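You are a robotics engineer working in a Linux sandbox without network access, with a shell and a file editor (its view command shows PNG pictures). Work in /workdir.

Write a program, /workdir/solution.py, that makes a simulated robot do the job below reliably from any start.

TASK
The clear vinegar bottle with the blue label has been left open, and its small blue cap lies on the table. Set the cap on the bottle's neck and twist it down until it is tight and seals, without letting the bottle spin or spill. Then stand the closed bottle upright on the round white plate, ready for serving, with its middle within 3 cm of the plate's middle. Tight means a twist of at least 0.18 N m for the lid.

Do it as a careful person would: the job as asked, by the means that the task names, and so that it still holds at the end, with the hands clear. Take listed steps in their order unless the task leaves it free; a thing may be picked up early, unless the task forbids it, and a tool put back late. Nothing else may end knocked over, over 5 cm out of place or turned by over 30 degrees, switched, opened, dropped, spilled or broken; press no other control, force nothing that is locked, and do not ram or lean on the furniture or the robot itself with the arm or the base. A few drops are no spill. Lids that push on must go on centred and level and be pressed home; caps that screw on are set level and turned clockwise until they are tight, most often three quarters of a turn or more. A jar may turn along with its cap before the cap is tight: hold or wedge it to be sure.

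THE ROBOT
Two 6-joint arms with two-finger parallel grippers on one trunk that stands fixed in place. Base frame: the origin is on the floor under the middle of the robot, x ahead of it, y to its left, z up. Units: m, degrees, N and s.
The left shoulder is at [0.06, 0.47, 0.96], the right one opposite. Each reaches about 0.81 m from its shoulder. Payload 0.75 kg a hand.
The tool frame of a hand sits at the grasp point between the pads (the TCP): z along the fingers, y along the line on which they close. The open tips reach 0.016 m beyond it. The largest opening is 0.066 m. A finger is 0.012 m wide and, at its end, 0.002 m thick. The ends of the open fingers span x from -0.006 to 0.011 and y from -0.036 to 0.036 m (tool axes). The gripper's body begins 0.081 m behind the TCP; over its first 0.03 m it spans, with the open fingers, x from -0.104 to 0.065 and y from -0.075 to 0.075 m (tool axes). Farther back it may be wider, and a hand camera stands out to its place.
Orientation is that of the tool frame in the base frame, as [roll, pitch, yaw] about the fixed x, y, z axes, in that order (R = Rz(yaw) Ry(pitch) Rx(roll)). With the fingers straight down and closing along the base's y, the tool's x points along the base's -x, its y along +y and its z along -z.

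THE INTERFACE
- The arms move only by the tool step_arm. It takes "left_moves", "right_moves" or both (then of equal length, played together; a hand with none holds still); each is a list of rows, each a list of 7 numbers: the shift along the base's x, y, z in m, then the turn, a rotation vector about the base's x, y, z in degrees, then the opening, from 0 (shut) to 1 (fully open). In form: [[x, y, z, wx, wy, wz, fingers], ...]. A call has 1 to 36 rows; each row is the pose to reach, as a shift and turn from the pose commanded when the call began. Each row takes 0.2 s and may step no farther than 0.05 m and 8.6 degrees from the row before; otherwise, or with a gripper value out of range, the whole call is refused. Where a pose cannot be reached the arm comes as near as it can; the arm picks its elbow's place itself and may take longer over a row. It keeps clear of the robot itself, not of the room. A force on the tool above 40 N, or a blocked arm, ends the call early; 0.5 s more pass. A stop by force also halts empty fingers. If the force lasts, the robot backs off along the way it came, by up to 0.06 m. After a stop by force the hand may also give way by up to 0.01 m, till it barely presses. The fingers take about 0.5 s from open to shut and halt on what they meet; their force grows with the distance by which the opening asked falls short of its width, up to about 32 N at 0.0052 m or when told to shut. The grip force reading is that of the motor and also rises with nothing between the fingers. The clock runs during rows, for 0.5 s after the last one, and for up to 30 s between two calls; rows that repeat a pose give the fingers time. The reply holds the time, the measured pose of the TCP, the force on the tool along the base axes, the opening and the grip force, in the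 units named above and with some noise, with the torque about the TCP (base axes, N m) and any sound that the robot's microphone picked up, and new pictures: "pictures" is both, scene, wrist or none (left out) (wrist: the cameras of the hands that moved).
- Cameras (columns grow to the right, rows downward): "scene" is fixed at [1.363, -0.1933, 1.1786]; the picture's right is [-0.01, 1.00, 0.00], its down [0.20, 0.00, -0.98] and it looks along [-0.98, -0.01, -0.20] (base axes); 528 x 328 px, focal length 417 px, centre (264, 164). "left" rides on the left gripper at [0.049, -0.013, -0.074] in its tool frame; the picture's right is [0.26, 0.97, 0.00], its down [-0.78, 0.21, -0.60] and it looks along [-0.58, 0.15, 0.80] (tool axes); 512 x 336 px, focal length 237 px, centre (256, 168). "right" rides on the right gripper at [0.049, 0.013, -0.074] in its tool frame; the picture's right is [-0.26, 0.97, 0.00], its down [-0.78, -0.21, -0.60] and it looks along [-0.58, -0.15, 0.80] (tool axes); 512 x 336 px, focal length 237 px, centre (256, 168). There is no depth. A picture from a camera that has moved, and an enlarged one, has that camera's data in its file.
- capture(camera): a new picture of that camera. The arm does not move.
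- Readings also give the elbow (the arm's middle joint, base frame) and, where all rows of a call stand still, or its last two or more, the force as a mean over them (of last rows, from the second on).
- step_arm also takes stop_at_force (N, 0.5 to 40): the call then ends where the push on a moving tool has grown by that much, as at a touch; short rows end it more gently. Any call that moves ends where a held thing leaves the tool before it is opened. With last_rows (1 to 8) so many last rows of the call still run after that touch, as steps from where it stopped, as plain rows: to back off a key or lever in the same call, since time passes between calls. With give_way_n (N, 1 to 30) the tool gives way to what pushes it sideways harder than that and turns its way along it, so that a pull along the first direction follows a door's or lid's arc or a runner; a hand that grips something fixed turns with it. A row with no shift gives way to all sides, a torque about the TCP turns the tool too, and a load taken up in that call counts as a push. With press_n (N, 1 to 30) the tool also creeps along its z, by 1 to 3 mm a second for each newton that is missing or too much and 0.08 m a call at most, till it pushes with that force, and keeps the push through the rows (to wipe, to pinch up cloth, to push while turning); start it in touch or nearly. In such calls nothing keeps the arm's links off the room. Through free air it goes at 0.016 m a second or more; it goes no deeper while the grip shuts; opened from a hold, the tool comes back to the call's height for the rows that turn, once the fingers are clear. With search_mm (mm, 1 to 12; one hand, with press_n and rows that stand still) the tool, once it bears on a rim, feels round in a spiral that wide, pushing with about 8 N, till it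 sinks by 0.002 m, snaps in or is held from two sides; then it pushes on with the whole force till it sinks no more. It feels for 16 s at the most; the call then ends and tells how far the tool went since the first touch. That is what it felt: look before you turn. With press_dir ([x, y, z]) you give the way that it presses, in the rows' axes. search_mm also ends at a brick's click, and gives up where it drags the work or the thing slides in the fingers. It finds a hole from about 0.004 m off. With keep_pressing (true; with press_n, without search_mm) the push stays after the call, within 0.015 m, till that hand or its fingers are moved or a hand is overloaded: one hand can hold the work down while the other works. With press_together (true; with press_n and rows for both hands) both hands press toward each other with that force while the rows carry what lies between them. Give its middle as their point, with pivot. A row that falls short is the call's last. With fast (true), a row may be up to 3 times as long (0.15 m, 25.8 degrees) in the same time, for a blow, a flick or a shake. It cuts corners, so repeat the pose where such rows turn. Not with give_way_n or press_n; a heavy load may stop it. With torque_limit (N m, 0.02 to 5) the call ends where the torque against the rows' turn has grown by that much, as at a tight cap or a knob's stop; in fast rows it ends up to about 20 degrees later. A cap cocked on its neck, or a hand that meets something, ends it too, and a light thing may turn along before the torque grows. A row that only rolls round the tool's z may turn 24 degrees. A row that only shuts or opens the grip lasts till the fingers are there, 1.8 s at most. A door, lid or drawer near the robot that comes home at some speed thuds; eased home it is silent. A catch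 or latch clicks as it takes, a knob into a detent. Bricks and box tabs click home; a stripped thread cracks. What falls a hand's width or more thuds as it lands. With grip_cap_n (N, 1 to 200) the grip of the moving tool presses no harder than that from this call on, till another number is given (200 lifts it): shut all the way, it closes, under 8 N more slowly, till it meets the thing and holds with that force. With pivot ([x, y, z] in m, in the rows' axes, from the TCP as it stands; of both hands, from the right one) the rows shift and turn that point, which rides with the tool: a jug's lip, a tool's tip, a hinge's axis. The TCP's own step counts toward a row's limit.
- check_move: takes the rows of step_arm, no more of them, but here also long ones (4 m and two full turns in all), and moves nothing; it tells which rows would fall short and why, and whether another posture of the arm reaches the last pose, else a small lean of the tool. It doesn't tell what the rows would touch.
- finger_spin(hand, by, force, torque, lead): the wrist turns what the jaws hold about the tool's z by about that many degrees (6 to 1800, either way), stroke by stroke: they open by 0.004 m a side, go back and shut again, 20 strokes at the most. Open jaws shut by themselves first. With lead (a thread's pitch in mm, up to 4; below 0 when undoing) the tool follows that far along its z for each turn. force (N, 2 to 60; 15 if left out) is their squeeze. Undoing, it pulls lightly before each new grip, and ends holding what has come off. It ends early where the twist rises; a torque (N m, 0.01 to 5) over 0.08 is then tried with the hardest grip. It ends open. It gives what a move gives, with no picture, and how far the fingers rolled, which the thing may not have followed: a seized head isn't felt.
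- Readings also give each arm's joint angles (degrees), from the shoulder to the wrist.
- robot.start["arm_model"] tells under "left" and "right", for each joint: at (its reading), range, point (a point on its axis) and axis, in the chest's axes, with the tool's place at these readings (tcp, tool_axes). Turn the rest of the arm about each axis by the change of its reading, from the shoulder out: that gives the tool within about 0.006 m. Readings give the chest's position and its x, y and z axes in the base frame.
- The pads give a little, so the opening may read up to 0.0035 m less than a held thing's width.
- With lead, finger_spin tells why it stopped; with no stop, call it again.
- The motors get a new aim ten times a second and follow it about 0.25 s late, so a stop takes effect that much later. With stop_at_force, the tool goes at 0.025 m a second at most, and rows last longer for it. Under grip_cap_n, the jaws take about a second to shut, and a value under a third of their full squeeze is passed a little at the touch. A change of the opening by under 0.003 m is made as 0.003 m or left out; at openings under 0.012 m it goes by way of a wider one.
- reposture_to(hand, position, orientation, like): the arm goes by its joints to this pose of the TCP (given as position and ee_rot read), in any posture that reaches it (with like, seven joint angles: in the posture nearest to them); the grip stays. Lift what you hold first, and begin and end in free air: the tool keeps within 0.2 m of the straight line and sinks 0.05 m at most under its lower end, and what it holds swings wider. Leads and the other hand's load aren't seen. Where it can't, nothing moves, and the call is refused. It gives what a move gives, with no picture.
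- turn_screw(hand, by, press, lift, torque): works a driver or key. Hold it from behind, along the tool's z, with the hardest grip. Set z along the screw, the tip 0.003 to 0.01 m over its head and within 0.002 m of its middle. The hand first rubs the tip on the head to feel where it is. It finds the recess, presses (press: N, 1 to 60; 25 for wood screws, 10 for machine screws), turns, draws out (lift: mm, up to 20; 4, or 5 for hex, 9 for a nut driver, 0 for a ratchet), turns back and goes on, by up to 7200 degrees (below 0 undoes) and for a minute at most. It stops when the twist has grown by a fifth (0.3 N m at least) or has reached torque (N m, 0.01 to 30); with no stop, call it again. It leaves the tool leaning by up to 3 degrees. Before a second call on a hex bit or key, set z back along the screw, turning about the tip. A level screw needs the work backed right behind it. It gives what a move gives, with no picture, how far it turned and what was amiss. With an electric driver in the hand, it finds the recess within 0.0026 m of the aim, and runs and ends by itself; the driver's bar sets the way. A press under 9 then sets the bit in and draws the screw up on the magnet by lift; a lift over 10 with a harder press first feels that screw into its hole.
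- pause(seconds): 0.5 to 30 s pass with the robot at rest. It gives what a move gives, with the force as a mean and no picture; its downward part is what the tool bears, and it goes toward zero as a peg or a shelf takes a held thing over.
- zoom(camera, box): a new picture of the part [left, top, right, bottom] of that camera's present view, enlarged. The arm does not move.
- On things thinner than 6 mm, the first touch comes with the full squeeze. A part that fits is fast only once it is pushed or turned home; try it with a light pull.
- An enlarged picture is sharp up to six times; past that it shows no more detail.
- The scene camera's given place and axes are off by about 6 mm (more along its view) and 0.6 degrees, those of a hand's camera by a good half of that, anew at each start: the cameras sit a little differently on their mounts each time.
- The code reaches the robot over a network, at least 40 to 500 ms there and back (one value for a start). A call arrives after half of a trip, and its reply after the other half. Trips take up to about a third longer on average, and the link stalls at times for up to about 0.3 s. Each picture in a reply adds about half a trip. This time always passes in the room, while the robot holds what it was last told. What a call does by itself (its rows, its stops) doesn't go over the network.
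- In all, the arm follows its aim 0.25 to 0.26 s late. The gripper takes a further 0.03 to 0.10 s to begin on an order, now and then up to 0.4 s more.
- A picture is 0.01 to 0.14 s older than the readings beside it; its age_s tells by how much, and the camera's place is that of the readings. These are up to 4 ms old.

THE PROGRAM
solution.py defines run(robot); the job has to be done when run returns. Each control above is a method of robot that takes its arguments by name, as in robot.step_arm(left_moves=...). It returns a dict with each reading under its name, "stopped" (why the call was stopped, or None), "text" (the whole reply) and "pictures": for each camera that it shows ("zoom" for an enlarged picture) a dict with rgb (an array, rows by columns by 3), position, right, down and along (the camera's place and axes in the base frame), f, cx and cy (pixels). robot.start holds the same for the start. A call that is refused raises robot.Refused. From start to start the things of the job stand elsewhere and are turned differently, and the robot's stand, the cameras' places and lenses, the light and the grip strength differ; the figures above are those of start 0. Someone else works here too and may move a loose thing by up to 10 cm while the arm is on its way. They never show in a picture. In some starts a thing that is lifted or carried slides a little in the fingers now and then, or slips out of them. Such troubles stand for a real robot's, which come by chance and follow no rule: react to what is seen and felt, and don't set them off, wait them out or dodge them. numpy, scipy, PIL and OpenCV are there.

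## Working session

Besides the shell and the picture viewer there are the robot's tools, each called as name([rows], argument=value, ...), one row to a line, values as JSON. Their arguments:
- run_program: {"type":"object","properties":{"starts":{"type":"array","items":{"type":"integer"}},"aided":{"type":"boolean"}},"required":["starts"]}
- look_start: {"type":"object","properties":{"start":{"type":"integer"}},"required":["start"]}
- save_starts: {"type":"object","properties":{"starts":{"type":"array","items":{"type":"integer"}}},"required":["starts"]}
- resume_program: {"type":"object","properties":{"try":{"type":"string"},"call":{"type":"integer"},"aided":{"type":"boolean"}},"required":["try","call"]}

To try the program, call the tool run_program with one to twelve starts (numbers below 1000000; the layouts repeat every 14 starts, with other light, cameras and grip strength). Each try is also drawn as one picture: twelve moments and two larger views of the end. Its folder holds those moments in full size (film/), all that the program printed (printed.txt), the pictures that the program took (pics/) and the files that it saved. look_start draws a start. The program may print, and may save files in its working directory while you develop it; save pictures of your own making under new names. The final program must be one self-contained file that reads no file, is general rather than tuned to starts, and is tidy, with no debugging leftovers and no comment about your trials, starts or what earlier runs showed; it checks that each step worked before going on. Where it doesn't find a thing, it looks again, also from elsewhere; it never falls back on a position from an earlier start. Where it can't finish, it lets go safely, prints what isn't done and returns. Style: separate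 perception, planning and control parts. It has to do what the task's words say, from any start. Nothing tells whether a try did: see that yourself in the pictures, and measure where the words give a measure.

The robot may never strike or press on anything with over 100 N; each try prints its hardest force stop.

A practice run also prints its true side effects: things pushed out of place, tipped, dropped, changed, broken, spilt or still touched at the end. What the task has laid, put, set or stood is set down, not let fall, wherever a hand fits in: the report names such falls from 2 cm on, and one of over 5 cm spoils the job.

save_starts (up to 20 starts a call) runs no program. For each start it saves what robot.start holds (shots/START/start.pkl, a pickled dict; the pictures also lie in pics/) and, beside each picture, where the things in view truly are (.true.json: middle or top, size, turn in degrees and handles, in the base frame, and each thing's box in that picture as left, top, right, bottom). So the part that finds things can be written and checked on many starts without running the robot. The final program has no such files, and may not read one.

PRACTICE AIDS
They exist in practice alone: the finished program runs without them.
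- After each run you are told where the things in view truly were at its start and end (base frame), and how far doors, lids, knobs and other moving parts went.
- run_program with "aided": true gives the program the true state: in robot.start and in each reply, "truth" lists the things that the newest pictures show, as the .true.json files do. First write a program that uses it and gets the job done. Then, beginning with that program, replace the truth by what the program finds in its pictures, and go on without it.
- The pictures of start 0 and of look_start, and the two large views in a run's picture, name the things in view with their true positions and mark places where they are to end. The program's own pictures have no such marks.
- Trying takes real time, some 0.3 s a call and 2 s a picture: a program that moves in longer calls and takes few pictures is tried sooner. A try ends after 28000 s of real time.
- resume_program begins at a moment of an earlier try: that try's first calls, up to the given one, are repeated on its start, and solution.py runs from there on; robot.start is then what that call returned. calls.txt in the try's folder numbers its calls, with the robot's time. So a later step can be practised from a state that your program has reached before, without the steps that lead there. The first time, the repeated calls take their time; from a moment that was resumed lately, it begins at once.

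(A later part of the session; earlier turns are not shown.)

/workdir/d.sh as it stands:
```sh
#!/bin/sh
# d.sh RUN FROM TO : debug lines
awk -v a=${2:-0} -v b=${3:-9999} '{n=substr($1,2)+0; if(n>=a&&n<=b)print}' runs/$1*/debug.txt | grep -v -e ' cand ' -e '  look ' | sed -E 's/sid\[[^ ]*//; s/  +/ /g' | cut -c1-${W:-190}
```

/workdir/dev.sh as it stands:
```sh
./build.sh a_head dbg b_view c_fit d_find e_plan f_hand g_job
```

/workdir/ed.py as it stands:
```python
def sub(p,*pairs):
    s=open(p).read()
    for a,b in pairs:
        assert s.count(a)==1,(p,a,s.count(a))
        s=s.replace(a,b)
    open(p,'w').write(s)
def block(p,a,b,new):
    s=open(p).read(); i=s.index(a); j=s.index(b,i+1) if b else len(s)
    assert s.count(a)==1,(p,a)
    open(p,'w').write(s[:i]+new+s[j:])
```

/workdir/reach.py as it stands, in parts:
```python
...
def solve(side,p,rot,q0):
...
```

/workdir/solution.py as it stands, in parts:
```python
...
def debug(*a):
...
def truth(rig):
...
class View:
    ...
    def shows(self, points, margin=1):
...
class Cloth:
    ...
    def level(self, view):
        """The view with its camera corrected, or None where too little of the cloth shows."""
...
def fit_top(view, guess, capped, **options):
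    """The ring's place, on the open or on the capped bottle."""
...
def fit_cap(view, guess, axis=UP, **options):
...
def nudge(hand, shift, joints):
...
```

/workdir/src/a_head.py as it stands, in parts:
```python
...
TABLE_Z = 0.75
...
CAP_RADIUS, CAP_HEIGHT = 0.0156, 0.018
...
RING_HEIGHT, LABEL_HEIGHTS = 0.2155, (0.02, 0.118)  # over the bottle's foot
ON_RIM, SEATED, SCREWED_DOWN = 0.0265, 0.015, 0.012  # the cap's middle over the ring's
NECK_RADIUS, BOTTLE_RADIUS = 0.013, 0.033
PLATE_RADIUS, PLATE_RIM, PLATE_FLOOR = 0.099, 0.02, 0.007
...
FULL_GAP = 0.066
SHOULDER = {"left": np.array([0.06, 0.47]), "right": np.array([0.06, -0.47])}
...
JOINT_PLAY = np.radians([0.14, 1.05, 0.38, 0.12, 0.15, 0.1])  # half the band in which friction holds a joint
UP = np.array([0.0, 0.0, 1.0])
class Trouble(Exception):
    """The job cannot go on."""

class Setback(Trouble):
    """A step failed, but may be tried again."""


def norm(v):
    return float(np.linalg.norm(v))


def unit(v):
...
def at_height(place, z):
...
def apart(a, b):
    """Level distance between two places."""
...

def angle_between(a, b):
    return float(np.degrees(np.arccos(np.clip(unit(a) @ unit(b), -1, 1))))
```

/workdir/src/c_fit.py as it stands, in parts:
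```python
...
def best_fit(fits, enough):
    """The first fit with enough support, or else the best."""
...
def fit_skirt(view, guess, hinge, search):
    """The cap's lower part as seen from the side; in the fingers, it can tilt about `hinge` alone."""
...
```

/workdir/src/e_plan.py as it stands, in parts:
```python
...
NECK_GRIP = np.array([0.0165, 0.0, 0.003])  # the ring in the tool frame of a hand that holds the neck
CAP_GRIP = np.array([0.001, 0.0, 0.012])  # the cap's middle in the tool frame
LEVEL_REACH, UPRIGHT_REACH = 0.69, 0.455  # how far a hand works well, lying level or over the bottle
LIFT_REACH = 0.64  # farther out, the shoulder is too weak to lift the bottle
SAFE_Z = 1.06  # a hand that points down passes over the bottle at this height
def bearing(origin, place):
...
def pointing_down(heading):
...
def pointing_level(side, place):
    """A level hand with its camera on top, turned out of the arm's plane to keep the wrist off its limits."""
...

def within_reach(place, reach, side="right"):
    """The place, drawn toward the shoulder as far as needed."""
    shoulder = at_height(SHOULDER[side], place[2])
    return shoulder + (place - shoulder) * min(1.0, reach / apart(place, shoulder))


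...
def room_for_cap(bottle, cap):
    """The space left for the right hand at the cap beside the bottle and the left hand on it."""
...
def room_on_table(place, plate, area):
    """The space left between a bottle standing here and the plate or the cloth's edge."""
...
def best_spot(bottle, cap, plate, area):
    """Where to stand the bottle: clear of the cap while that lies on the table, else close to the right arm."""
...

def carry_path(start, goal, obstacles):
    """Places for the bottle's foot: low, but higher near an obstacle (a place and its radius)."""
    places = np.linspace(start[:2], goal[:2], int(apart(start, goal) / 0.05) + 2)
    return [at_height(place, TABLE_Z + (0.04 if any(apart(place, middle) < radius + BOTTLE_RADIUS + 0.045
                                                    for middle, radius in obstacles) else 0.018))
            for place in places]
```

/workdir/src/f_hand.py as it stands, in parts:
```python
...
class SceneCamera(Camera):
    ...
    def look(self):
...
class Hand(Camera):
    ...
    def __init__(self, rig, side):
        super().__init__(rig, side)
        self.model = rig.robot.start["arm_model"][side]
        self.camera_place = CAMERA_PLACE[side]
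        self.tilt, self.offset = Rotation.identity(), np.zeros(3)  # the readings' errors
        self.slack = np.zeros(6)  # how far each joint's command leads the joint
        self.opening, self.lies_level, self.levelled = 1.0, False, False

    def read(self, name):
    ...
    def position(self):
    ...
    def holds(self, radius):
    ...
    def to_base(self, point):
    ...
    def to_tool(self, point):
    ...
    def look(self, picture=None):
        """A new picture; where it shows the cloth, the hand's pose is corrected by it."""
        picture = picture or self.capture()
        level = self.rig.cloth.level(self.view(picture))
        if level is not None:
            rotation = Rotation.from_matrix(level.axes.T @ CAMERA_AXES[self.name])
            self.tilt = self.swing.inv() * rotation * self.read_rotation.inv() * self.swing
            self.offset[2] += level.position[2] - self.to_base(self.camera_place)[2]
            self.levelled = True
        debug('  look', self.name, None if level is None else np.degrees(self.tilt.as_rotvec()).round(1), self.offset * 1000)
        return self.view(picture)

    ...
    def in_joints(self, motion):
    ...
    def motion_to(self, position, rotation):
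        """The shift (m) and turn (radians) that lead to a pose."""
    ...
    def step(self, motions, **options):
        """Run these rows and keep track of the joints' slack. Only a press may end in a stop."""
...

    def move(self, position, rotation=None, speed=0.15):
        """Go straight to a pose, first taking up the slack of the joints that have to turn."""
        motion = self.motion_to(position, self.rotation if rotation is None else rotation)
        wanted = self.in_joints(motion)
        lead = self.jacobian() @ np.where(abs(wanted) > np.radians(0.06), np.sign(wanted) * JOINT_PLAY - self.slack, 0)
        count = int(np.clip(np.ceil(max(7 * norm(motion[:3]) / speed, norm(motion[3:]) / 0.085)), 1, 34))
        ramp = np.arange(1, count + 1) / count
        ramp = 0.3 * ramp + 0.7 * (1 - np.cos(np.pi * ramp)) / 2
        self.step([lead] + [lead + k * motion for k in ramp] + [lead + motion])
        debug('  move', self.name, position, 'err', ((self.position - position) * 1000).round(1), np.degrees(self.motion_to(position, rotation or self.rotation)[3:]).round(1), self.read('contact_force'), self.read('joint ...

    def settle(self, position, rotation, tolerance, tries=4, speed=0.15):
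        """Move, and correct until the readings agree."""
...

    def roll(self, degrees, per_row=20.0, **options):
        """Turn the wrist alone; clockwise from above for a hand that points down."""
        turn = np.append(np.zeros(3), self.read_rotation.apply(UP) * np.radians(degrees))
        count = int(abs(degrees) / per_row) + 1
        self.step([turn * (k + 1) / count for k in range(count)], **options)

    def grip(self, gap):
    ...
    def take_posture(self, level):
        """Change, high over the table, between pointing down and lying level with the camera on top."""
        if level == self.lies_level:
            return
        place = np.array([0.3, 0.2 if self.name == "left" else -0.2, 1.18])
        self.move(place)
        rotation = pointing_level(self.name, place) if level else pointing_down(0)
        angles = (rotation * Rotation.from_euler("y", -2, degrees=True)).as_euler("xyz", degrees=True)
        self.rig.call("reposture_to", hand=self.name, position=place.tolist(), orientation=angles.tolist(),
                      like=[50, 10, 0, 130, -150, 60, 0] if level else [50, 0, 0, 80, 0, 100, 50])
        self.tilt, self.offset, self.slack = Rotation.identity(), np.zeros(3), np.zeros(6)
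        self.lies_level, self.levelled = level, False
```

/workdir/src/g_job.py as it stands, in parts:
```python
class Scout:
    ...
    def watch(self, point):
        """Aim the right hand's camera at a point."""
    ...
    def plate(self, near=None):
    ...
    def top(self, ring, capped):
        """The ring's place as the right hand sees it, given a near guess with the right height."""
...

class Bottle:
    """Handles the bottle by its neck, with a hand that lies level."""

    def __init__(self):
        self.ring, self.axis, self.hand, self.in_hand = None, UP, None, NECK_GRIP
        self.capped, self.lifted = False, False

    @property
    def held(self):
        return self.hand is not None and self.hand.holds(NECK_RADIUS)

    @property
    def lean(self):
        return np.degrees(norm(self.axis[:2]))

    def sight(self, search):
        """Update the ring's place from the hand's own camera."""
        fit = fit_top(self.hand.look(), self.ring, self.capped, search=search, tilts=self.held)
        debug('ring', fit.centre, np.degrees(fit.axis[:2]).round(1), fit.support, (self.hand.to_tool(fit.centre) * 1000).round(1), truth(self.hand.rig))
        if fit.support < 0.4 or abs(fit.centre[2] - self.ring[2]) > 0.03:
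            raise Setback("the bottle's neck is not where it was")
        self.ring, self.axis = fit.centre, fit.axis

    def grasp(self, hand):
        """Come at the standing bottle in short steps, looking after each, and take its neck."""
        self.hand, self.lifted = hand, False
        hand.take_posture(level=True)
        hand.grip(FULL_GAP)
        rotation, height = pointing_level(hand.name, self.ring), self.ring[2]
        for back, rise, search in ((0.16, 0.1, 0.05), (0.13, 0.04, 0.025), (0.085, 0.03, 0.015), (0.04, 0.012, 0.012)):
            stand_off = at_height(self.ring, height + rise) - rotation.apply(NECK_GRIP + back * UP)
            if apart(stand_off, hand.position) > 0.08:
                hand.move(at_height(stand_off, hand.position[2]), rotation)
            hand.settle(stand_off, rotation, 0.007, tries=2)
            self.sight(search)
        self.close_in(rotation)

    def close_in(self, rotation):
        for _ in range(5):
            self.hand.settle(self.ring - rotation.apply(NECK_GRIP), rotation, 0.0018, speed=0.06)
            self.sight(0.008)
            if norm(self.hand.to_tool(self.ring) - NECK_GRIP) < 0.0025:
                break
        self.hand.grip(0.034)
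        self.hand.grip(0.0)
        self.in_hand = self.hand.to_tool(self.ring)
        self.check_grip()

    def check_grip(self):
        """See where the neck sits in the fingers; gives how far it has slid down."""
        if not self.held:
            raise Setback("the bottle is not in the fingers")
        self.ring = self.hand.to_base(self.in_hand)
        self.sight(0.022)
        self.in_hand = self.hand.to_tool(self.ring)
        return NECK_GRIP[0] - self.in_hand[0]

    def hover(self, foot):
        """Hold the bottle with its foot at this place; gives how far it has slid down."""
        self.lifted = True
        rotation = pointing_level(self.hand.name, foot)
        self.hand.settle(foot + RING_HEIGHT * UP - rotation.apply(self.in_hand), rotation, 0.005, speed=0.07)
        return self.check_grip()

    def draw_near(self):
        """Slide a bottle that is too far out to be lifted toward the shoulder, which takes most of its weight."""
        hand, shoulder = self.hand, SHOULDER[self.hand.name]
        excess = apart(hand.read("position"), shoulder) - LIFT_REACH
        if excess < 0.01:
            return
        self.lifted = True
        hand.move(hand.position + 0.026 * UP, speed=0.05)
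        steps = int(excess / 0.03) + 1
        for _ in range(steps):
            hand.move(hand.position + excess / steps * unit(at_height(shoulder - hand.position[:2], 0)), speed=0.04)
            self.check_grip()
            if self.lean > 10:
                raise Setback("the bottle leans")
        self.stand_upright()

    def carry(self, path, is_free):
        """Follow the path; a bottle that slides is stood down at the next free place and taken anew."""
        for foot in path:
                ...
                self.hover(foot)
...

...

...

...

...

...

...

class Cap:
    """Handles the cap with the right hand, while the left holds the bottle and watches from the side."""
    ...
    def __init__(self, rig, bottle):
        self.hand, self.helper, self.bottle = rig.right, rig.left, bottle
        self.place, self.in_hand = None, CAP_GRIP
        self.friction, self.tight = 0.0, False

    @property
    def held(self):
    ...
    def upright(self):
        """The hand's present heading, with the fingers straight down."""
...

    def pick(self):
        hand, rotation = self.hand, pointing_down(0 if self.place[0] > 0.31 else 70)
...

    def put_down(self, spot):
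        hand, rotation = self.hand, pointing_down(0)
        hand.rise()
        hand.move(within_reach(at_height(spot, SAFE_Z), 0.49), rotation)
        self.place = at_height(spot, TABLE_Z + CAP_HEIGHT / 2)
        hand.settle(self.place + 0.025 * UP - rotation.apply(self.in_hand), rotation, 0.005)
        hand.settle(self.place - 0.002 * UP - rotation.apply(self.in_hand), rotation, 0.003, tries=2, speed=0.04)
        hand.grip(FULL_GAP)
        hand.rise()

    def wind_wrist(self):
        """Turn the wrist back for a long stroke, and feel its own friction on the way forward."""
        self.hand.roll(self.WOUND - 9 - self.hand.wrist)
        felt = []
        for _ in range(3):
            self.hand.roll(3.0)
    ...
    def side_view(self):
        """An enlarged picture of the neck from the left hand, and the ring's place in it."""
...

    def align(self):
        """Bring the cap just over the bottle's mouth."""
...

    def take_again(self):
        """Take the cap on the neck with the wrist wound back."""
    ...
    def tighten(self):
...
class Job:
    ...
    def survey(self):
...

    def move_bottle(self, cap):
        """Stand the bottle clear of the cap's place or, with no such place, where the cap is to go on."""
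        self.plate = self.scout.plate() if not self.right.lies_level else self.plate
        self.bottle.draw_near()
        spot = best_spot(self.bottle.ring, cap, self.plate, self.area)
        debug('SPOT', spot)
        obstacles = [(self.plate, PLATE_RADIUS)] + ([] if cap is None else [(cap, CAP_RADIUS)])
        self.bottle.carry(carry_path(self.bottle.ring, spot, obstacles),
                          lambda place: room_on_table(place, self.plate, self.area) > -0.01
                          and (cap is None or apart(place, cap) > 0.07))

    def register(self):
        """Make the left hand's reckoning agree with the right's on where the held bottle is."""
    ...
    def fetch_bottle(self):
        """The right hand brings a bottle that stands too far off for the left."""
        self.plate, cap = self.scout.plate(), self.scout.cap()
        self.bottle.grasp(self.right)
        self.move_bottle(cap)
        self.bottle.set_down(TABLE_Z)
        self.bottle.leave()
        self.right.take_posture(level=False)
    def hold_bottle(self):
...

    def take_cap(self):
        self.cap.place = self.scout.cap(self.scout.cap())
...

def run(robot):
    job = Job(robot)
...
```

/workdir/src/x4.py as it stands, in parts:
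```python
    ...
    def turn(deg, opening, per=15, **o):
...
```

```bash
cd /workdir && python3 - <<'E'
from ed import *
sub('src/a_head.py',
('''

def angle_between(a, b):
    return float(np.degrees(np.arccos(np.clip(unit(a) @ unit(b), -1, 1))))
''',''),
('''class Setback(Trouble):
    """A step failed, but may be tried again."""
''','''class Setback(Trouble):
    """A step failed, but may be tried again."""


class Cocked(Setback):
    """The cap sits askew in the fingers."""
'''))

# ---------------------------------------------------------------- planning
sub('src/e_plan.py',
('def within_reach(place, reach, side="right"):\n    """The place, drawn toward the shoulder as far as needed."""\n    shoulder = at_height(SHOULDER[side], place[2])',
 'def within_reach(place, reach):\n    """The place, drawn toward the right shoulder as far as needed."""\n    shoulder = at_height(SHOULDER["right"], place[2])'),
('LIFT_REACH = 0.64 ','CAP_REACH = 0.53  # farther out, the hand has to lean to reach the table\nLIFT_REACH = 0.64 '),
('''def within_reach(''','''def pointing_at_cap(cap, plate):
    """The right hand's turn for taking the cap: fingers clear of the plate, camera clear of the robot's stand."""
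    if apart(cap, SHOULDER["right"]) > CAP_REACH:
        return Rotation.from_euler("ZY", [bearing(SHOULDER["right"], cap), 158], degrees=True)
    if apart(cap, plate) < PLATE_RADIUS + 0.055:
        return pointing_down((bearing(cap, plate) + 45) % 180 - 45)
    return pointing_down(0 if cap[0] > 0.31 else 70)


def within_reach('''))
block('src/e_plan.py','def carry_path(',None,'''def spot_for_cap(bottle, plate, area):
    """A free place on the table from which the cap is easy to take."""
    def cost(spot):
        margins = [room_on_table(spot, plate, area), room_for_cap(bottle, spot) - 0.02, spot[0] - 0.33]
        return abs(apart(spot, SHOULDER["right"]) - 0.42) + 0.1 * apart(spot, bottle) - 30 * np.minimum(margins, 0).sum()

    x, y = np.meshgrid(np.arange(area[0][0], area[1][0], 0.01), np.arange(-0.42, 0.0, 0.01))
    return min(np.stack([x.ravel(), y.ravel()], axis=1), key=cost)


def floor_under(foot, plate, cap=None):
    """The height at which the bottle could stand at this place, or None."""
    if apart(foot, plate) < 0.024:
        return plate[2]
    clear_of_cap = cap is None or apart(foot, cap) > CAP_RADIUS + BOTTLE_RADIUS + 0.01
    return TABLE_Z if clear_of_cap and apart(foot, plate) > PLATE_RADIUS + BOTTLE_RADIUS + 0.005 else None


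def evenly(places, step):
    run = np.append(0, np.cumsum(apart(places[1:], places[:-1])))
    ticks = np.linspace(0, run[-1], int(run[-1] / step) + 2)
    return np.stack([np.interp(ticks, run, places[:, k]) for k in (0, 1)], axis=1)


def path_round(start, goal, obstacles):
    """Places for the bottle's foot, low over the table and round the obstacles (each a place and a radius)."""
    places = np.array([start[:2], goal[:2]])
    for _ in range(5):
        places = evenly(places, 0.01)
        for middle, radius in obstacles:
            keep = min(radius + BOTTLE_RADIUS + 0.025, apart(start, middle), apart(goal, middle))
            near = apart(places, middle) < keep
            places[near] = middle[:2] + keep * unit(places[near] - middle[:2])
    return [at_height(place, TABLE_Z + 0.014) for place in evenly(places, 0.035)]


def path_onto(start, plate):
    """Places for the bottle's foot: low over the table, then over the plate's rim to its middle."""
    path = []
    for place in evenly(np.array([start[:2], plate[:2]]), 0.035):
        near = apart(place, plate) < PLATE_RADIUS + BOTTLE_RADIUS + 0.05
        path.append(at_height(place, TABLE_Z + 0.015 + near * PLATE_RIM))
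    return path


''')

# ---------------------------------------------------------------- hand
sub('src/f_hand.py',
('self.opening, self.lies_level, self.levelled = 1.0, False, False','self.opening, self.lies_level = 1.0, False'),
('            self.levelled = True\n',''),
('self.lies_level, self.levelled = level, False','self.lies_level = level'),
('''    def move(self, position, rotation=None, speed=0.15):
        """Go straight to a pose, first taking up the slack of the joints that have to turn."""
        motion = self.motion_to(position, self.rotation if rotation is None else rotation)
        wanted = self.in_joints(motion)
        lead = self.jacobian() @ np.where(abs(wanted) > np.radians(0.06), np.sign(wanted) * JOINT_PLAY - self.slack, 0)
''','''    def lead(self, turns, least):
        """The motion that takes up the slack of the joints that have to turn by more than `least` degrees."""
        return self.jacobian() @ np.where(abs(turns) > np.radians(least), np.sign(turns) * JOINT_PLAY - self.slack, 0)

    def move(self, position, rotation=None, speed=0.15):
        """Go straight to a pose."""
        motion = self.motion_to(position, self.rotation if rotation is None else rotation)
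        lead = self.lead(self.in_joints(motion), 0.06)
'''),
('''    def roll(self, degrees''','''    def nudge(self, shift):
        """Shift a hand that points down by a few millimetres without the shoulder, which sticks the most."""
        jacobian, turns = self.jacobian(), np.zeros(6)
        joints = [2, 3, 4] if shift[2] else [3, 4]
        turns[joints] = np.linalg.solve(jacobian[:len(joints), joints], shift[:len(joints)])
        lead = self.lead(turns, 0.03)
        self.step([lead] + [lead + jacobian @ turns] * 2)

    def roll(self, degrees'''))

# ---------------------------------------------------------------- bottle
block('src/g_job.py','class Bottle:','class Cap:','''class Bottle:
    """Handles the bottle by its neck, with a hand that lies level."""

    def __init__(self):
        self.ring, self.axis, self.hand, self.in_hand = None, UP, None, NECK_GRIP
        self.capped, self.lifted = False, False

    @property
    def held(self):
        return self.hand is not None and (self.hand.holds(NECK_RADIUS) or self.capped and self.hand.holds(CAP_RADIUS))

    @property
    def lean(self):
        return np.degrees(norm(self.axis[:2]))

    @property
    def foot(self):
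        return self.ring - RING_HEIGHT * self.axis

    @property
    def has_slid(self):
        return self.in_hand[0] < NECK_GRIP[0] - 0.005

    def sight(self, search, drops=(0.0,)):
        """Update the ring's place from the hand's own camera; it may be lower by any of these drops."""
        view, hinges = self.hand.look(), np.eye(3)[:2] if self.held else ()
        fit = best_fit((fit_top(view, self.ring - drop * UP, self.capped, search=search, hinges=hinges)
                        for drop in drops), 0.6)
        debug('ring', fit.centre, np.degrees(fit.axis[:2]).round(1), fit.support, (self.hand.to_tool(fit.centre) * 1000).round(1), self.hand.read('finger_gap'), truth(self.hand.rig))
        if fit.support < 0.4 or abs(fit.centre[2] - self.ring[2]) > 0.03 + max(drops):
            raise Setback("the bottle's neck is not where it was")
        self.ring, self.axis = fit.centre, fit.axis

    def grasp(self, hand):
        """Come at the standing bottle in short steps, looking after each, and take its neck."""
        self.hand, self.lifted = hand, False
        hand.take_posture(level=True)
        hand.grip(FULL_GAP)
        rotation, height = pointing_level(hand.name, self.ring), self.ring[2]
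        for back, rise, search in ((0.16, 0.1, 0.05), (0.13, 0.04, 0.025), (0.085, 0.03, 0.015), (0.04, 0.012, 0.012)):
            stand_off = at_height(self.ring, height + rise) - rotation.apply(NECK_GRIP + back * UP)
            if apart(stand_off, hand.position) > 0.08:
                hand.move(at_height(stand_off, hand.position[2]), rotation)
            hand.settle(stand_off, rotation, 0.007, tries=2)
            self.sight(search)
        self.close_in(rotation)

    def close_in(self, rotation):
        for _ in range(5):
            self.hand.settle(self.ring - rotation.apply(NECK_GRIP), rotation, 0.0018, speed=0.06)
            self.sight(0.008)
            if norm(self.hand.to_tool(self.ring) - NECK_GRIP) < 0.0025:
                break
        self.hand.grip(0.034)
        self.hand.grip(0.0)
        self.in_hand = self.hand.to_tool(self.ring)
        self.check_grip()

    def check_grip(self):
        """See where the neck sits in the fingers; gives how far it has slid down since the last look."""
        if not self.held:
            raise Setback("the bottle is not in the fingers")
        before, self.ring = self.in_hand, self.hand.to_base(self.in_hand)
        self.sight(0.009, drops=(0.0, 0.011, 0.022, 0.033, -0.011, -0.022))
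        self.in_hand = self.hand.to_tool(self.ring)
        return before[0] - self.in_hand[0]

    def hover(self, foot, tolerance=0.008):
        """Hold the bottle with its foot at this place; tells whether it got there without sliding."""
        hand, rotation, self.lifted = self.hand, pointing_level(self.hand.name, foot), True
        for _ in range(4):
            goal = foot + RING_HEIGHT * UP - rotation.apply(self.in_hand)
            hand.move(goal, rotation, speed=0.07)
            if self.check_grip() > 0.004:
                return False
            if norm(goal - hand.position) < tolerance and goal[2] - hand.position[2] < 0.005:
                break
        return True

    def draw_near(self):
        """Slide a bottle that is too far out to be lifted toward the shoulder, which takes most of its weight."""
        hand, shoulder = self.hand, SHOULDER[self.hand.name]
        for _ in range(25):
            excess = apart(hand.read("position"), shoulder) - LIFT_REACH
            if excess < 0.01:
                return
            if self.lifted:
                inward = unit(at_height(shoulder - hand.position[:2], 0))
                hand.move(hand.position + min(excess + 0.02, 0.03) * inward, speed=0.04)
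            else:
                self.lifted = True
                hand.move(hand.position + 0.026 * UP, speed=0.05)
            self.check_grip()
            if self.has_slid or self.lean > 8 or apart(hand.read("position"), shoulder) < LIFT_REACH + 0.01:
                self.take_anew(TABLE_Z)
        raise Setback("the bottle could not be drawn near")

    def carry(self, plan, floor_at):
        """Follow the path that plan(start) gives. A bottle that slides is taken anew where it can stand."""
        for _ in range(10):
            for foot in plan(self.foot):
                steady = self.hover(foot)
                if self.has_slid and floor_at(self.foot) is not None:
                    self.take_anew(floor_at(self.foot))
                    break
                if not steady:
                    break
            else:
                return
        raise Setback("the bottle keeps sliding in the fingers")

    def set_down(self, floor):
        """Lower the bottle until the hand sinks no more."""
        hand, rotation, place = self.hand, self.hand.rotation, self.hand.position
        stalls = 2 if self.has_slid and self.foot[2] < floor + 0.003 else 0
        while stalls < (2 if self.foot[2] < floor + 0.007 else 4):
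            before = hand.position[2]
            hand.move(at_height(place, before - max(0.007, self.foot[2] - floor - 0.012)), rotation, speed=0.03)
            self.ring = hand.to_base(self.in_hand)
            if before - hand.position[2] < 0.0025:
                stalls += 1
                self.check_grip()
            elif self.foot[2] < floor - 0.008 and self.check_grip() < -0.003:
                break
            if self.foot[2] < floor - 0.025:
                raise Setback("the bottle found nothing to stand on")
        debug('DOWN', self.foot[2] - floor, truth(hand.rig))
        if self.foot[2] > floor + 0.012:
            raise Setback("something is under the bottle")
        self.lifted = False

    def loosen(self):
        """Bring the neck over the foot and open gently, so that the bottle does not rock."""
        if self.held and self.lean > 4:
            self.hand.move(at_height(self.hand.position + self.foot - self.ring, self.hand.position[2]), speed=0.04)
            self.ring = self.hand.to_base(self.in_hand)
        if self.hand.opening < 1:
            self.hand.grip(0.032)
            self.hand.grip(FULL_GAP)

    def take_anew(self, floor):
        """Set the bottle down, let it right itself and take it again at the proper height."""
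        if self.lifted:
            self.set_down(floor)
        self.loosen()
        self.sight(0.02)
        self.close_in(pointing_level(self.hand.name, self.ring))

    def leave(self):
        """Open the hand and draw it back and up."""
        self.loosen()
        hand, self.hand, self.lifted = self.hand, None, False
        hand.move(hand.to_base(-0.045 * UP) + 0.012 * UP, speed=0.08)
        hand.move(at_height(hand.to_base(-0.03 * UP), 1.16))


''')

# ---------------------------------------------------------------- cap
sub('src/g_job.py',
('''        self.place, self.in_hand = None, CAP_GRIP
        self.friction, self.tight = 0.0, False
''','''        self.place, self.in_hand = None, CAP_GRIP
        self.frame_gap = np.zeros(3)  # between the two hands' reckoning
        self.friction, self.askew, self.tight = 0.0, False, False
'''))
block('src/g_job.py','    def pick(self):','    def check_grip(self):\n        hand = self.hand','''    def pick(self, rotation):
        hand = self.hand
        hand.grip(FULL_GAP)
        hand.move(within_reach(at_height(self.place, SAFE_Z), 0.49), rotation)
        self.close_in(((0.14, 0.02), (0.07, 0.012), (0.025, 0.008)), rotation,
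                      lambda view, search: fit_cap(view, self.place, search=search))
        self.askew = rotation.apply(UP)[2] > -0.99
        hand.move(hand.position + 0.035 * UP, rotation, speed=0.06)
        self.check_grip()

''')
block('src/g_job.py','    def put_down(self, spot):','    def wind_wrist(self):','''    def put_down(self, spot):
        """Lay the cap on the table, which levels it."""
        hand = self.hand
        hand.rise()
        rotation = hand.rotation
        hand.move(within_reach(at_height(spot, SAFE_Z), 0.49), rotation)
        self.place = at_height(spot, TABLE_Z + CAP_HEIGHT / 2)
        hand.settle(self.place + 0.04 * UP - rotation.apply(self.in_hand), rotation, 0.005)
        self.check_grip()
        hand.settle(self.place - rotation.apply(self.in_hand), rotation, 0.003, tries=3, speed=0.04)
        hand.grip(FULL_GAP)
        self.askew = False
        hand.rise()

''')
block('src/g_job.py','    def align(self):','    def take_again(self):','''    def over_neck(self, search):
        """The cap's place, counted from the ring, as the left hand sees it; None where too little of it shows."""
        view, ring = self.side_view()
        reckoned = self.hand.to_base(self.in_hand)
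        fit = fit_skirt(view, reckoned - self.frame_gap, self.hand.rotation.apply([0, 1, 0]), search)
        debug('OVER', ((fit.centre - ring) * 1000).round(1), round(fit.lean, 1), fit.support, (self.frame_gap * 1000).round(1), self.hand.read('contact_force'))
        if fit.support < 0.55 or fit.centre[2] - ring[2] > ON_RIM + 0.0068:
            return None
        self.askew, self.frame_gap = fit.lean > 5, reckoned - fit.centre
        if self.askew:
            raise Setback("the cap sits askew in the fingers")
        return fit.centre - ring

    def approach(self):
        """Bring the cap roughly over the bottle's mouth, low enough for the left hand's camera."""
        hand, self.frame_gap = self.hand, np.zeros(3)
        hover = self.helper.to_base(self.bottle.in_hand) + (ON_RIM + 0.005) * UP
        hand.move(hover + 0.052 * UP, self.upright())
        self.wind_wrist()
        self.check_grip()
        rotation = self.upright()
        hand.settle(hover + 0.015 * UP - rotation.apply(self.in_hand), rotation, 0.004)
        for _ in range(7):
            hand.settle(hover + self.frame_gap - rotation.apply(self.in_hand), rotation, 0.002, tries=3, speed=0.05)
            over = self.over_neck(0.014)
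            if over is None:
                self.frame_gap = self.frame_gap - 0.002 * UP
            elif norm(over[:2]) < 0.004:
                return over
        raise Setback("the cap could not be brought over the neck")

    def seat(self):
        """Lower the cap onto the neck in small steps, centring it after each."""
        hand, over = self.hand, self.approach()
        for attempt in range(30):
            if over is None:
                hand.nudge(-0.002 * UP)
            elif over[2] < SEATED + 0.004:
                self.bottle.capped = True
                return
            elif over[2] < ON_RIM - 0.003 or norm(over[:2]) < 0.0009 + 0.00004 * attempt:
                hand.nudge(at_height(-0.6 * over, -0.003))
            else:
                hand.nudge(at_height(-over, 0.002 if over[2] < ON_RIM + 0.0005 else 0.0))
            before, over = over, self.over_neck(0.005)
            if over is None and before is None or not self.held:
                break
        raise Setback("the cap did not drop onto the neck")

''')

# ---------------------------------------------------------------- job
block('src/g_job.py','    def move_bottle(self, cap):','    def register(self):','''    def move_bottle(self, cap):
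        """Stand the bottle clear of the cap's place or, with no such place, where the cap is to go on."""
        if not self.right.lies_level:
            self.plate = self.scout.plate()
        self.bottle.draw_near()
        spot = best_spot(self.bottle.ring, cap, self.plate, self.area)
        debug('SPOT', spot)
        obstacles = [(self.plate, PLATE_RADIUS)] + ([] if cap is None else [(cap, CAP_RADIUS)])
        self.bottle.carry(lambda start: path_round(start, spot, obstacles), lambda foot: floor_under(foot, self.plate, cap))
        self.bottle.set_down(TABLE_Z)

''')
sub('src/g_job.py',
('''        self.plate, cap = self.scout.plate(), self.scout.cap()
        self.bottle.grasp(self.right)
        self.move_bottle(cap)
        self.bottle.set_down(TABLE_Z)
''','''        self.lay_cap_aside()
        self.plate, cap = self.scout.plate(), self.scout.cap()
        self.bottle.grasp(self.right)
        self.move_bottle(cap)
'''))
block('src/g_job.py','    def take_cap(self):','def run(robot):','''    def lay_cap_aside(self):
        if self.cap.held:
            self.plate = self.scout.plate()
            self.cap.put_down(spot_for_cap(self.bottle.ring, self.plate, self.area))

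    def take_cap(self):
        """Take the cap from straight above, first making room for the hand."""
        for _ in range(3):
            self.lay_cap_aside()
            self.plate, self.cap.place = self.scout.plate(), self.scout.cap(self.scout.cap())
            if room_for_cap(self.bottle.ring, self.cap.place) < 0:
                self.move_bottle(self.cap.place)
                self.register()
                self.cap.place = self.scout.cap(self.cap.place)
            if room_for_cap(self.bottle.ring, self.cap.place) > -0.012:
                self.cap.pick(pointing_at_cap(self.cap.place, self.plate))
                if not self.cap.askew:
                    return
        raise Setback("the cap could not be taken from above")

    def close_bottle(self):
        bottle, cap = self.bottle, self.cap
        self.hold_bottle()
        if not bottle.capped:
            if cap.askew or not cap.held:
                self.take_cap()
            self.right.rise()
            if bottle.lifted or apart(bottle.ring, SHOULDER["right"]) > UPRIGHT_REACH + 0.025:
                self.scout.watch(bottle.ring)
                self.move_bottle(None)
            bottle.take_anew(TABLE_Z)
            cap.check_grip()
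            self.register()
            cap.seat()
        cap.tighten()

    def off_plate(self):
        """How far the held bottle's foot is from the plate's middle, by a fresh look at both."""
        self.plate = self.scout.plate(self.bottle.ring)
        self.register()
        debug('OFF PLATE', (self.bottle.foot - self.plate)[:2] * 1000, truth(self.rig))
        return apart(self.bottle.foot, self.plate)

    def serve_bottle(self):
        bottle = self.bottle
        self.hold_bottle()
        self.plate = self.scout.plate(self.scout.plate())
        for _ in range(5):
            bottle.carry(lambda start: path_onto(start, self.plate), lambda foot: floor_under(foot, self.plate))
            if self.off_plate() < 0.012:
                bottle.set_down(self.plate[2])
                if self.off_plate() < 0.018:
                    break
        else:
            raise Setback("the bottle did not come to the plate's middle")
        bottle.leave()
        self.plate = self.scout.plate(bottle.ring)
        seen = self.scout.top(at_height(bottle.ring, self.plate[2] + RING_HEIGHT), capped=True)
        if seen is None:
            raise Setback("the bottle is not seen standing on the plate")
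        bottle.ring = seen
        debug('FINAL', (seen - self.plate)[:2] * 1000)
        if apart(seen, self.plate) > 0.024:
            raise Setback("the bottle stands off the plate's middle")

    def recover(self):
        """Bring both hands to a state from which the job can go on."""
        bottle = self.bottle
        if not self.right.lies_level:
            if bottle.capped or not self.cap.held:
                self.right.grip(FULL_GAP)
            self.right.rise()
        if bottle.hand is self.right and bottle.held and bottle.lifted:
            bottle.set_down(TABLE_Z)
        if bottle.hand is self.right or (bottle.hand and not bottle.held):
            bottle.leave()
        self.right.take_posture(level=False)

    def let_go(self):
        pass

    def do(self):
        self.survey()
        for attempt in range(4):
            try:
                if attempt:
                    self.recover()
                if not self.cap.tight:
                    self.close_bottle()
                self.serve_bottle()
                return
            except Setback as setback:
                print(f"Trying again: {setback}.")
                debug('SETBACK', setback)
        raise Trouble("too many setbacks")


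''')
sub('src/a_head.py',('''

class Cocked(Setback):
    """The cap sits askew in the fingers."""
''',''))
E
./dev.sh && python3 -m pyflakes solution.py 2>/dev/null; grep -n "stand_upright\|carry_path\|tilts" solution.py; sed -n '/^def run/,$p' solution.py
```

```text
def run(robot):
    job = Job(robot)
    try:
        job.do()
        print("Done: the cap is tight and the bottle stands on the plate.")
    except Trouble as trouble:
        job.let_go()
        print(f"Not done: {trouble}.")
    finally:  # debug
        dump()  # debug
```

run_program(starts=[7,10,12,1,2,3], aided=true)

```text
start 7: the program ran to its end; ended at 383 s after 301 calls; force stops 0; side effects: none; picture: runs/021_start7/film.png
truly, at the start (base frame, m): vinegar bottle middle [0.48, -0.12, 0.866], turned 29.0 degrees; side plate middle [0.347, 0.247, 0.76], turned -42.0 degrees; lid middle [0.34, -0.15, 0.759], turned -90.0 degrees; water cup middle [0.568, 0.047, 0.774], turned -122.0 degrees
truly, at the end (base frame, m): vinegar bottle middle [0.352, 0.242, 0.873], turned 90.0 degrees; side plate middle [0.347, 0.247, 0.76], turned -42.0 degrees; lid middle [0.352, 0.242, 0.984], turned -64.0 degrees; cap middle [0.587, 0.471, 1.034], turned -90.0 degrees
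Done: the cap is tight and the bottle stands on the plate.

start 10: the program ran to its end; ended at 274 s after 287 calls; force stops 0; side effects: none; picture: runs/021_start10/film.png
truly, at the start (base frame, m): vinegar bottle middle [0.309, -0.043, 0.866], turned -105.0 degrees; side plate middle [0.334, 0.332, 0.76], turned -148.0 degrees; lid middle [0.39, -0.15, 0.759], turned -90.0 degrees
truly, at the end (base frame, m): vinegar bottle middle [0.334, 0.329, 0.873], turned -30.0 degrees; side plate middle [0.334, 0.332, 0.76], turned -148.0 degrees; lid middle [0.334, 0.329, 0.984], turned -54.0 degrees; cap middle [0.637, 0.471, 1.034], turned -90.0 degrees
Trying again: the bottle stands off the plate's middle.
Done: the cap is tight and the bottle stands on the plate.

start 12: the program ran to its end; ended at 204 s after 204 calls; force stops 0; side effects: none; picture: runs/021_start12/film.png
truly, at the start (base frame, m): vinegar bottle middle [0.392, 0.006, 0.866], turned -66.0 degrees; side plate middle [0.304, 0.182, 0.76], turned -171.0 degrees; lid middle [0.39, -0.15, 0.759], turned -90.0 degrees; cap middle [0.637, 0.471, 1.034], turned -90.0 degrees
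truly, at the end (base frame, m): vinegar bottle middle [0.312, 0.183, 0.873], turned -47.0 degrees; side plate middle [0.304, 0.182, 0.76], turned -171.0 degrees; lid middle [0.312, 0.183, 0.984], turned -120.0 degrees
Done: the cap is tight and the bottle stands on the plate.

start 1: the program ran to its end; ended at 217 s after 194 calls; force stops 0; side effects: none; picture: runs/021_start1/film.png
truly, at the start (base frame, m): vinegar bottle middle [0.375, 0.007, 0.866], turned 137.0 degrees; side plate middle [0.401, 0.299, 0.76], turned -30.0 degrees; lid middle [0.44, -0.15, 0.759], turned -90.0 degrees
truly, at the end (base frame, m): vinegar bottle middle [0.407, 0.292, 0.873], turned -172.0 degrees; side plate middle [0.401, 0.299, 0.76], turned -30.0 degrees; lid middle [0.407, 0.292, 0.984], turned -79.0 degrees; cap middle [0.687, 0.471, 1.034], turned -90.0 degrees
Done: the cap is tight and the bottle stands on the plate.

start 2: the program ran to its end; ended at 291 s after 206 calls; force stops 0; side effects: vinegar/cap is still touched; picture: runs/021_start2/film.png
truly, at the start (base frame, m): vinegar bottle middle [0.425, -0.003, 0.866], turned -37.0 degrees; side plate middle [0.366, 0.193, 0.76], turned 160.0 degrees; lid middle [0.39, -0.2, 0.759], turned -90.0 degrees
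truly, at the end (base frame, m): vinegar bottle middle [0.245, 0.076, 0.957], turned -49.0 degrees; side plate middle [0.366, 0.193, 0.76], turned 160.0 degrees; lid middle [0.235, 0.07, 1.068], turned -154.0 degrees
Trying again: the bottle's neck is not where it was.
Trying again: the bottle's neck is not where it was.
Trying again: the bottle's neck is not where it was.
Trying again: the bottle's neck is not where it was.
Not done: too many setbacks.

start 3: the program ran to its end; ended at 262 s after 250 calls; force stops 0; side effects: none; picture: runs/021_start3/film.png
truly, at the start (base frame, m): vinegar bottle middle [0.317, -0.046, 0.866], turned 156.0 degrees; side plate middle [0.318, 0.205, 0.76], turned 99.0 degrees; lid middle [0.39, -0.2, 0.759], turned -90.0 degrees
truly, at the end (base frame, m): vinegar bottle middle [0.321, 0.192, 0.873], turned -166.0 degrees; side plate middle [0.318, 0.205, 0.76], turned 99.0 degrees; lid middle [0.321, 0.192, 0.984], turned -113.0 degrees
Done: the cap is tight and the bottle stands on the plate.
```

```bash
cd /workdir; W=200 ./d.sh 021_start2 120 210 | grep -v ' turn ' | head -70
```

```text
[121] side [ 0.328 -0.1154 0.9654] 0.8069 vin[0.323,-0.116,0.867]t0y-51 lid[0.323,-0.118,0.994]t1y107
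[121] OVER [-0.5 -0.9 28.2] 1.0 0.958 [-2.4 1.3 1.4] [-4.8, -7.8, -2.8]
[124] side [ 0.3286 -0.1153 0.9655] 0.8175 vin[0.323,-0.116,0.867]t0y-51 lid[0.323,-0.118,0.992]t1y107
[124] OVER [-0.8 -1.1 26.3] 1.1 0.8479 [-2.5 1.3 1.1] [6.3, 8.2, 14.1]
[127] side [ 0.3285 -0.1153 0.9656] 0.8371 vin[0.323,-0.116,0.867]t0y-51 lid[0.323,-0.117,0.992]t1y107
[127] OVER [-0.4 -0.5 26.8] 0.6 0.8312 [-2.6 1.3 1. ] [-7.6, -11.2, -3.5]
[130] side [ 0.3283 -0.1158 0.9653] 0.8201 vin[0.323,-0.116,0.867]t0y-51 lid[0.323,-0.117,0.99]t1y107
[130] OVER [-0.3 0.4 24.1] 0.4 0.8862 [-2.8 1.1 0.7] [2.5, 3.9, 6.4]
[133] side [ 0.3281 -0.1155 0.9655] 0.8142 vin[0.323,-0.116,0.867]t0y-51 lid[0.324,-0.117,0.987]t0y107
[133] OVER [ 0.1 0.3 21.3] 0.2 0.9019 [-2.5 1.6 1.4] [0.8, 2.8, 6.5]
[136] side [ 0.3282 -0.1156 0.9655] 0.8218 vin[0.323,-0.116,0.867]t0y-51 lid[0.323,-0.117,0.984]t1y107
[136] OVER [-0.1 0.1 18. ] 0.4 0.8151 [-2.8 1.7 1.5] [1.1, 3.3, 6.1]
[160] side [ 0.3279 -0.1154 0.9656] 0.7018 vin[0.323,-0.116,0.867]t0y-51 lid[0.323,-0.116,0.978]t0y-156
[160] lift 0.0117 18.500898
[160] SCREWED 264.7806 0.2735 0.0117
[162] move right [ 0.3245 -0.1147 1.0439] err [2.5 3.3 3.5] [0. 0. 0.] [-0.7, -0.9, -8.7] [54.4, 17.1, 0.0, 69.8, -2.4, 92.5, 109.3]
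[164] ring [ 0.3279 -0.1153 0.9656] [ 0. -0.5] 0.7343 [16.9 0. 1.1] 0.0238 vin[0.323,-0.116,0.867]t0y-51 lid[0.323,-0.116,0.978]t0y-156
[165] plate [0.3735 0.188 0.77 ] 0.9745222
[165] FOUND plate scene [0.3735 0.188 0.757 ] vin[0.323,-0.116,0.867]t0y-51 lid[0.323,-0.116,0.978]t0y-156
[166] move right [ 0.2406 -0.0908 1.14 ] err [ 1.1 -0.1 11.6] [ 0.2 -1.9 -1.2] [5.7, 10.6, 7.0] [64.9, -4.9, 0.0, 82.8, -1.1, 74.3, -15.9]
[167] plate [0.3701 0.1984 0.77 ] 0.8318676
[167] FOUND plate right [0.3701 0.1984 0.757 ] vin[0.323,-0.116,0.867]t0y-51 lid[0.323,-0.116,0.978]t0y-156
[168] move left [ 0.3271 -0.1126 0.9636] err [ -0.4 1.3 -14.6] [-1.3 -1. -0.3] [5.5, -17.7, -15.3] [70.4, 36.6, 0.0, 97.5, -150.2, 44.8, -15.0]
[169] ring [ 0.3271 -0.1119 0.9658] [ 0.2 -0.1] 0.762 [16.7 0. 0.3] 0.0238 vin[0.323,-0.113,0.867]t0y-51 lid[0.323,-0.112,0.978]t0y-156
[170] move left [ 0.3276 -0.1132 0.9638] err [ 0.5 0.4 -9.3] [-1. -0.6 -0.1] [-1.2, -0.3, -15.2] [70.2, 36.4, 0.0, 97.0, -150.6, 44.6, -15.1]
[171] ring [ 0.3284 -0.1135 0.9712] [-0.2 0.4] 0.7244 [16.7 0. 0.4] 0.0238 vin[0.325,-0.116,0.872]t1y-51 lid[0.324,-0.114,0.983]t1y-156
[172] move left [ 0.3276 -0.1131 0.9638] err [ 0.7 -1.1 0.2] [-0.1 0.2 0.2] [-1.3, -0.4, -15.8] [70.2, 35.8, 0.0, 96.8, -151.1, 44.9, -15.1]
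[173] ring [ 0.3285 -0.1148 0.9806] [-1. 1.5] 0.7073 [16.6 0.1 0.5] 0.0238 vin[0.326,-0.118,0.882]t2y-51 lid[0.324,-0.115,0.993]t2y-156
[174] move left [ 0.3322 -0.0783 0.9639] err [ 1.6 -1.2 8.2] [0.2 0.5 0.1] [7.1, -18.5, -16.3] [68.6, 31.1, 0.0, 104.3, -152.3, 48.0, -13.2]
[175] ring [ 0.3333 -0.0791 0.9816] [ 2.6 -3.9] 0.7127 [ 9.5 0. -0.6] 0.023 vin[0.324,-0.074,0.883]t5y-49 lid[0.33,-0.081,0.993]t5y-154
[176] move left [ 0.3338 -0.0796 0.9651] err [1.1 2.7 8.8] [ 1.1 0.2 -0.7] [2.0, -3.1, 2.0] [68.6, 31.2, 0.0, 104.6, -152.1, 49.5, -12.7]
[177] ring [ 0.3344 -0.0761 0.9834] [ 2.5 -2.8] 0.7062 [ 9.5 0. -0.6] 0.023 vin[0.326,-0.074,0.884]t4y-48 lid[0.331,-0.078,0.995]t4y-153
[178] move left [ 0.3338 -0.0796 0.9669] err [-0.9 0.6 -1.6] [-0.3 -0.1 0.2] [-6.5, 15.6, -0.2] [68.6, 31.8, 0.0, 104.7, -152.9, 48.6, -12.7]
[179] move left [ 0.3338 -0.0796 0.9583] err [-0.3 -0.9 -0.6] [-0.1 -0.2 0.2] [-6.8, 14.6, 2.3] [68.6, 33.0, 0.0, 104.3, -153.3, 49.4, -12.0]
[180] move left [ 0.3338 -0.0796 0.9507] err [ 0.2 -0.4 6.5] [ 0.9 0.2 -0.1] [-1.2, 3.5, 5.1] [68.7, 33.6, 0.0, 104.2, -153.4, 51.0, -11.3]
[181] ring [ 0.3336 -0.0794 0.9667] [ 2.8 -3.2] 0.707 [ 9.5 0. -0.5] 0.023 vin[0.324,-0.076,0.868]t4y-49 lid[0.33,-0.082,0.979]t4y-154
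[181] DOWN 0.0017 vin[0.324,-0.076,0.868]t4y-49 lid[0.33,-0.082,0.979]t4y-154
[182] move left [ 0.3236 -0.068 0.9572] err [ 1.1 -1.5 -0.3] [0. 0. 0.] [8.6, -16.6, -12.2] [69.5, 32.2, 0.0, 107.6, -153.1, 53.2, -11.1]
[185] ring [ 0.3391 -0.0571 0.9669] [0. 0.] 0.2686 [ 10. -21.4 0.7] 0.0659 vin[0.324,-0.061,0.868]t5y-49 lid[0.334,-0.058,0.979]t5y-154
[185] SETBACK the bottle's neck is not where it was
[187] move left [ 0.2942 -0.0341 0.9682] err [ 1.2 0.4 -3.1] [0. 0. 0.] [7.6, -16.4, -16.7] [71.8, 25.4, 0.0, 118.2, -151.4, 56.2, -10.4]
[188] move left [ 0.2769 -0.01 1.16 ] err [ 2.2 -8.1 -4.5] [0. 0. 0.] [0.6, -3.2, -16.5] [73.6, 0.0, 0.0, 110.3, -124.9, 31.4, -43.9]
[190] move left [0.2236 0.0594 1.1569] err [-1.8 1.2 11. ] [1.4 0.9 0.1] [5.8, -17.0, -4.7] [80.9, -17.4, 0.0, 126.3, -116.0, 36.7, -52.6]
[191] move left [0.2236 0.0594 1.0498] err [-0.6 2.7 0.1] [-0.6 0.1 -0.1] [-0.8, -1.7, 3.7] [80.7, -4.8, 0.0, 138.7, -135.6, 50.3, -25.3]
[192] ring [0.2833 0.0004 1.0289] [0. 0.] 0.1712 [-22.7 -8. 86.2] 0.0659 vin[0.246,0.08,0.96]t5y-48 lid[0.237,0.074,1.071]t6y-152
[192] SETBACK the bottle's neck is not where it was
[194] move left [0.195 0.0974 1.0648] err [-0.4 -1.1 5.3] [0. 0. 0.] [2.7, -15.7, -8.4] [87.0, -14.1, 0.0, 144.3, -126.8, 51.7, -32.9]
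[195] move left [0.1757 0.1196 1.16 ] err [-0.2 -5.2 0.5] [0. 0. 0.] [-0.2, -3.8, -16.7] [92.1, -28.6, 0.0, 136.1, -104.4, 45.8, -62.7]
[197] move left [0.2236 0.0594 1.0498] err [-0.5 1.9 -6.9] [-2.3 -0.3 0.2] [-2.5, 8.2, -0.9] [80.2, -3.7, 0.0, 139.4, -137.7, 50.2, -23.6]
[198] move left [0.2236 0.0594 1.0498] err [-0.3 1.8 -2.7] [-0.4 -0.3 -0.1] [-1.2, 13.0, -1.0] [80.4, -3.5, 0.0, 139.3, -138.0, 51.8, -22.0]
[199] ring [ 0.3017 -0.0336 1.009 ] [0. 0.] 0.2015 [-37. -3.2 123.2] 0.0659 vin[0.247,0.077,0.954]t6y-49 lid[0.237,0.073,1.064]t6y-153
[199] SETBACK the bottle's neck is not where it was
[201] move left [0.1956 0.0958 1.0597] err [-0.6 -0.8 5.9] [0. 0. 0.] [2.6, -15.4, -9.1] [86.4, -12.9, 0.0, 145.1, -129.9, 53.0, -28.8]
[202] move left [0.1765 0.1187 1.16 ] err [-0.4 -4.8 -0.9] [0. 0. 0.] [-1.0, -3.0, -16.2] [91.5, -28.6, 0.0, 136.9, -107.1, 45.1, -59.4]
[204] move left [0.2236 0.0594 1.0498] err [-0. 3.6 -8.7] [-2.6 -0.5 0.1] [-3.9, 12.8, -1.4] [80.2, -3.9, 0.0, 139.5, -136.9, 49.9, -24.2]
[205] move left [0.2236 0.0594 1.0498] err [-1.9 -1.1 0.4] [0.1 0.2 0.2] [-2.0, 12.1, -0.8] [80.7, -3.4, 0.0, 138.8, -138.0, 51.9, -22.5]
[206] ring [ 0.2947 -0.0287 1.0169] [0. 0.] 0.198 [-33.4 -4.3 113.4] 0.0659 vin[0.246,0.076,0.957]t6y-49 lid[0.235,0.07,1.068]t6y-154
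[206] SETBACK the bottle's neck is not where it was
```

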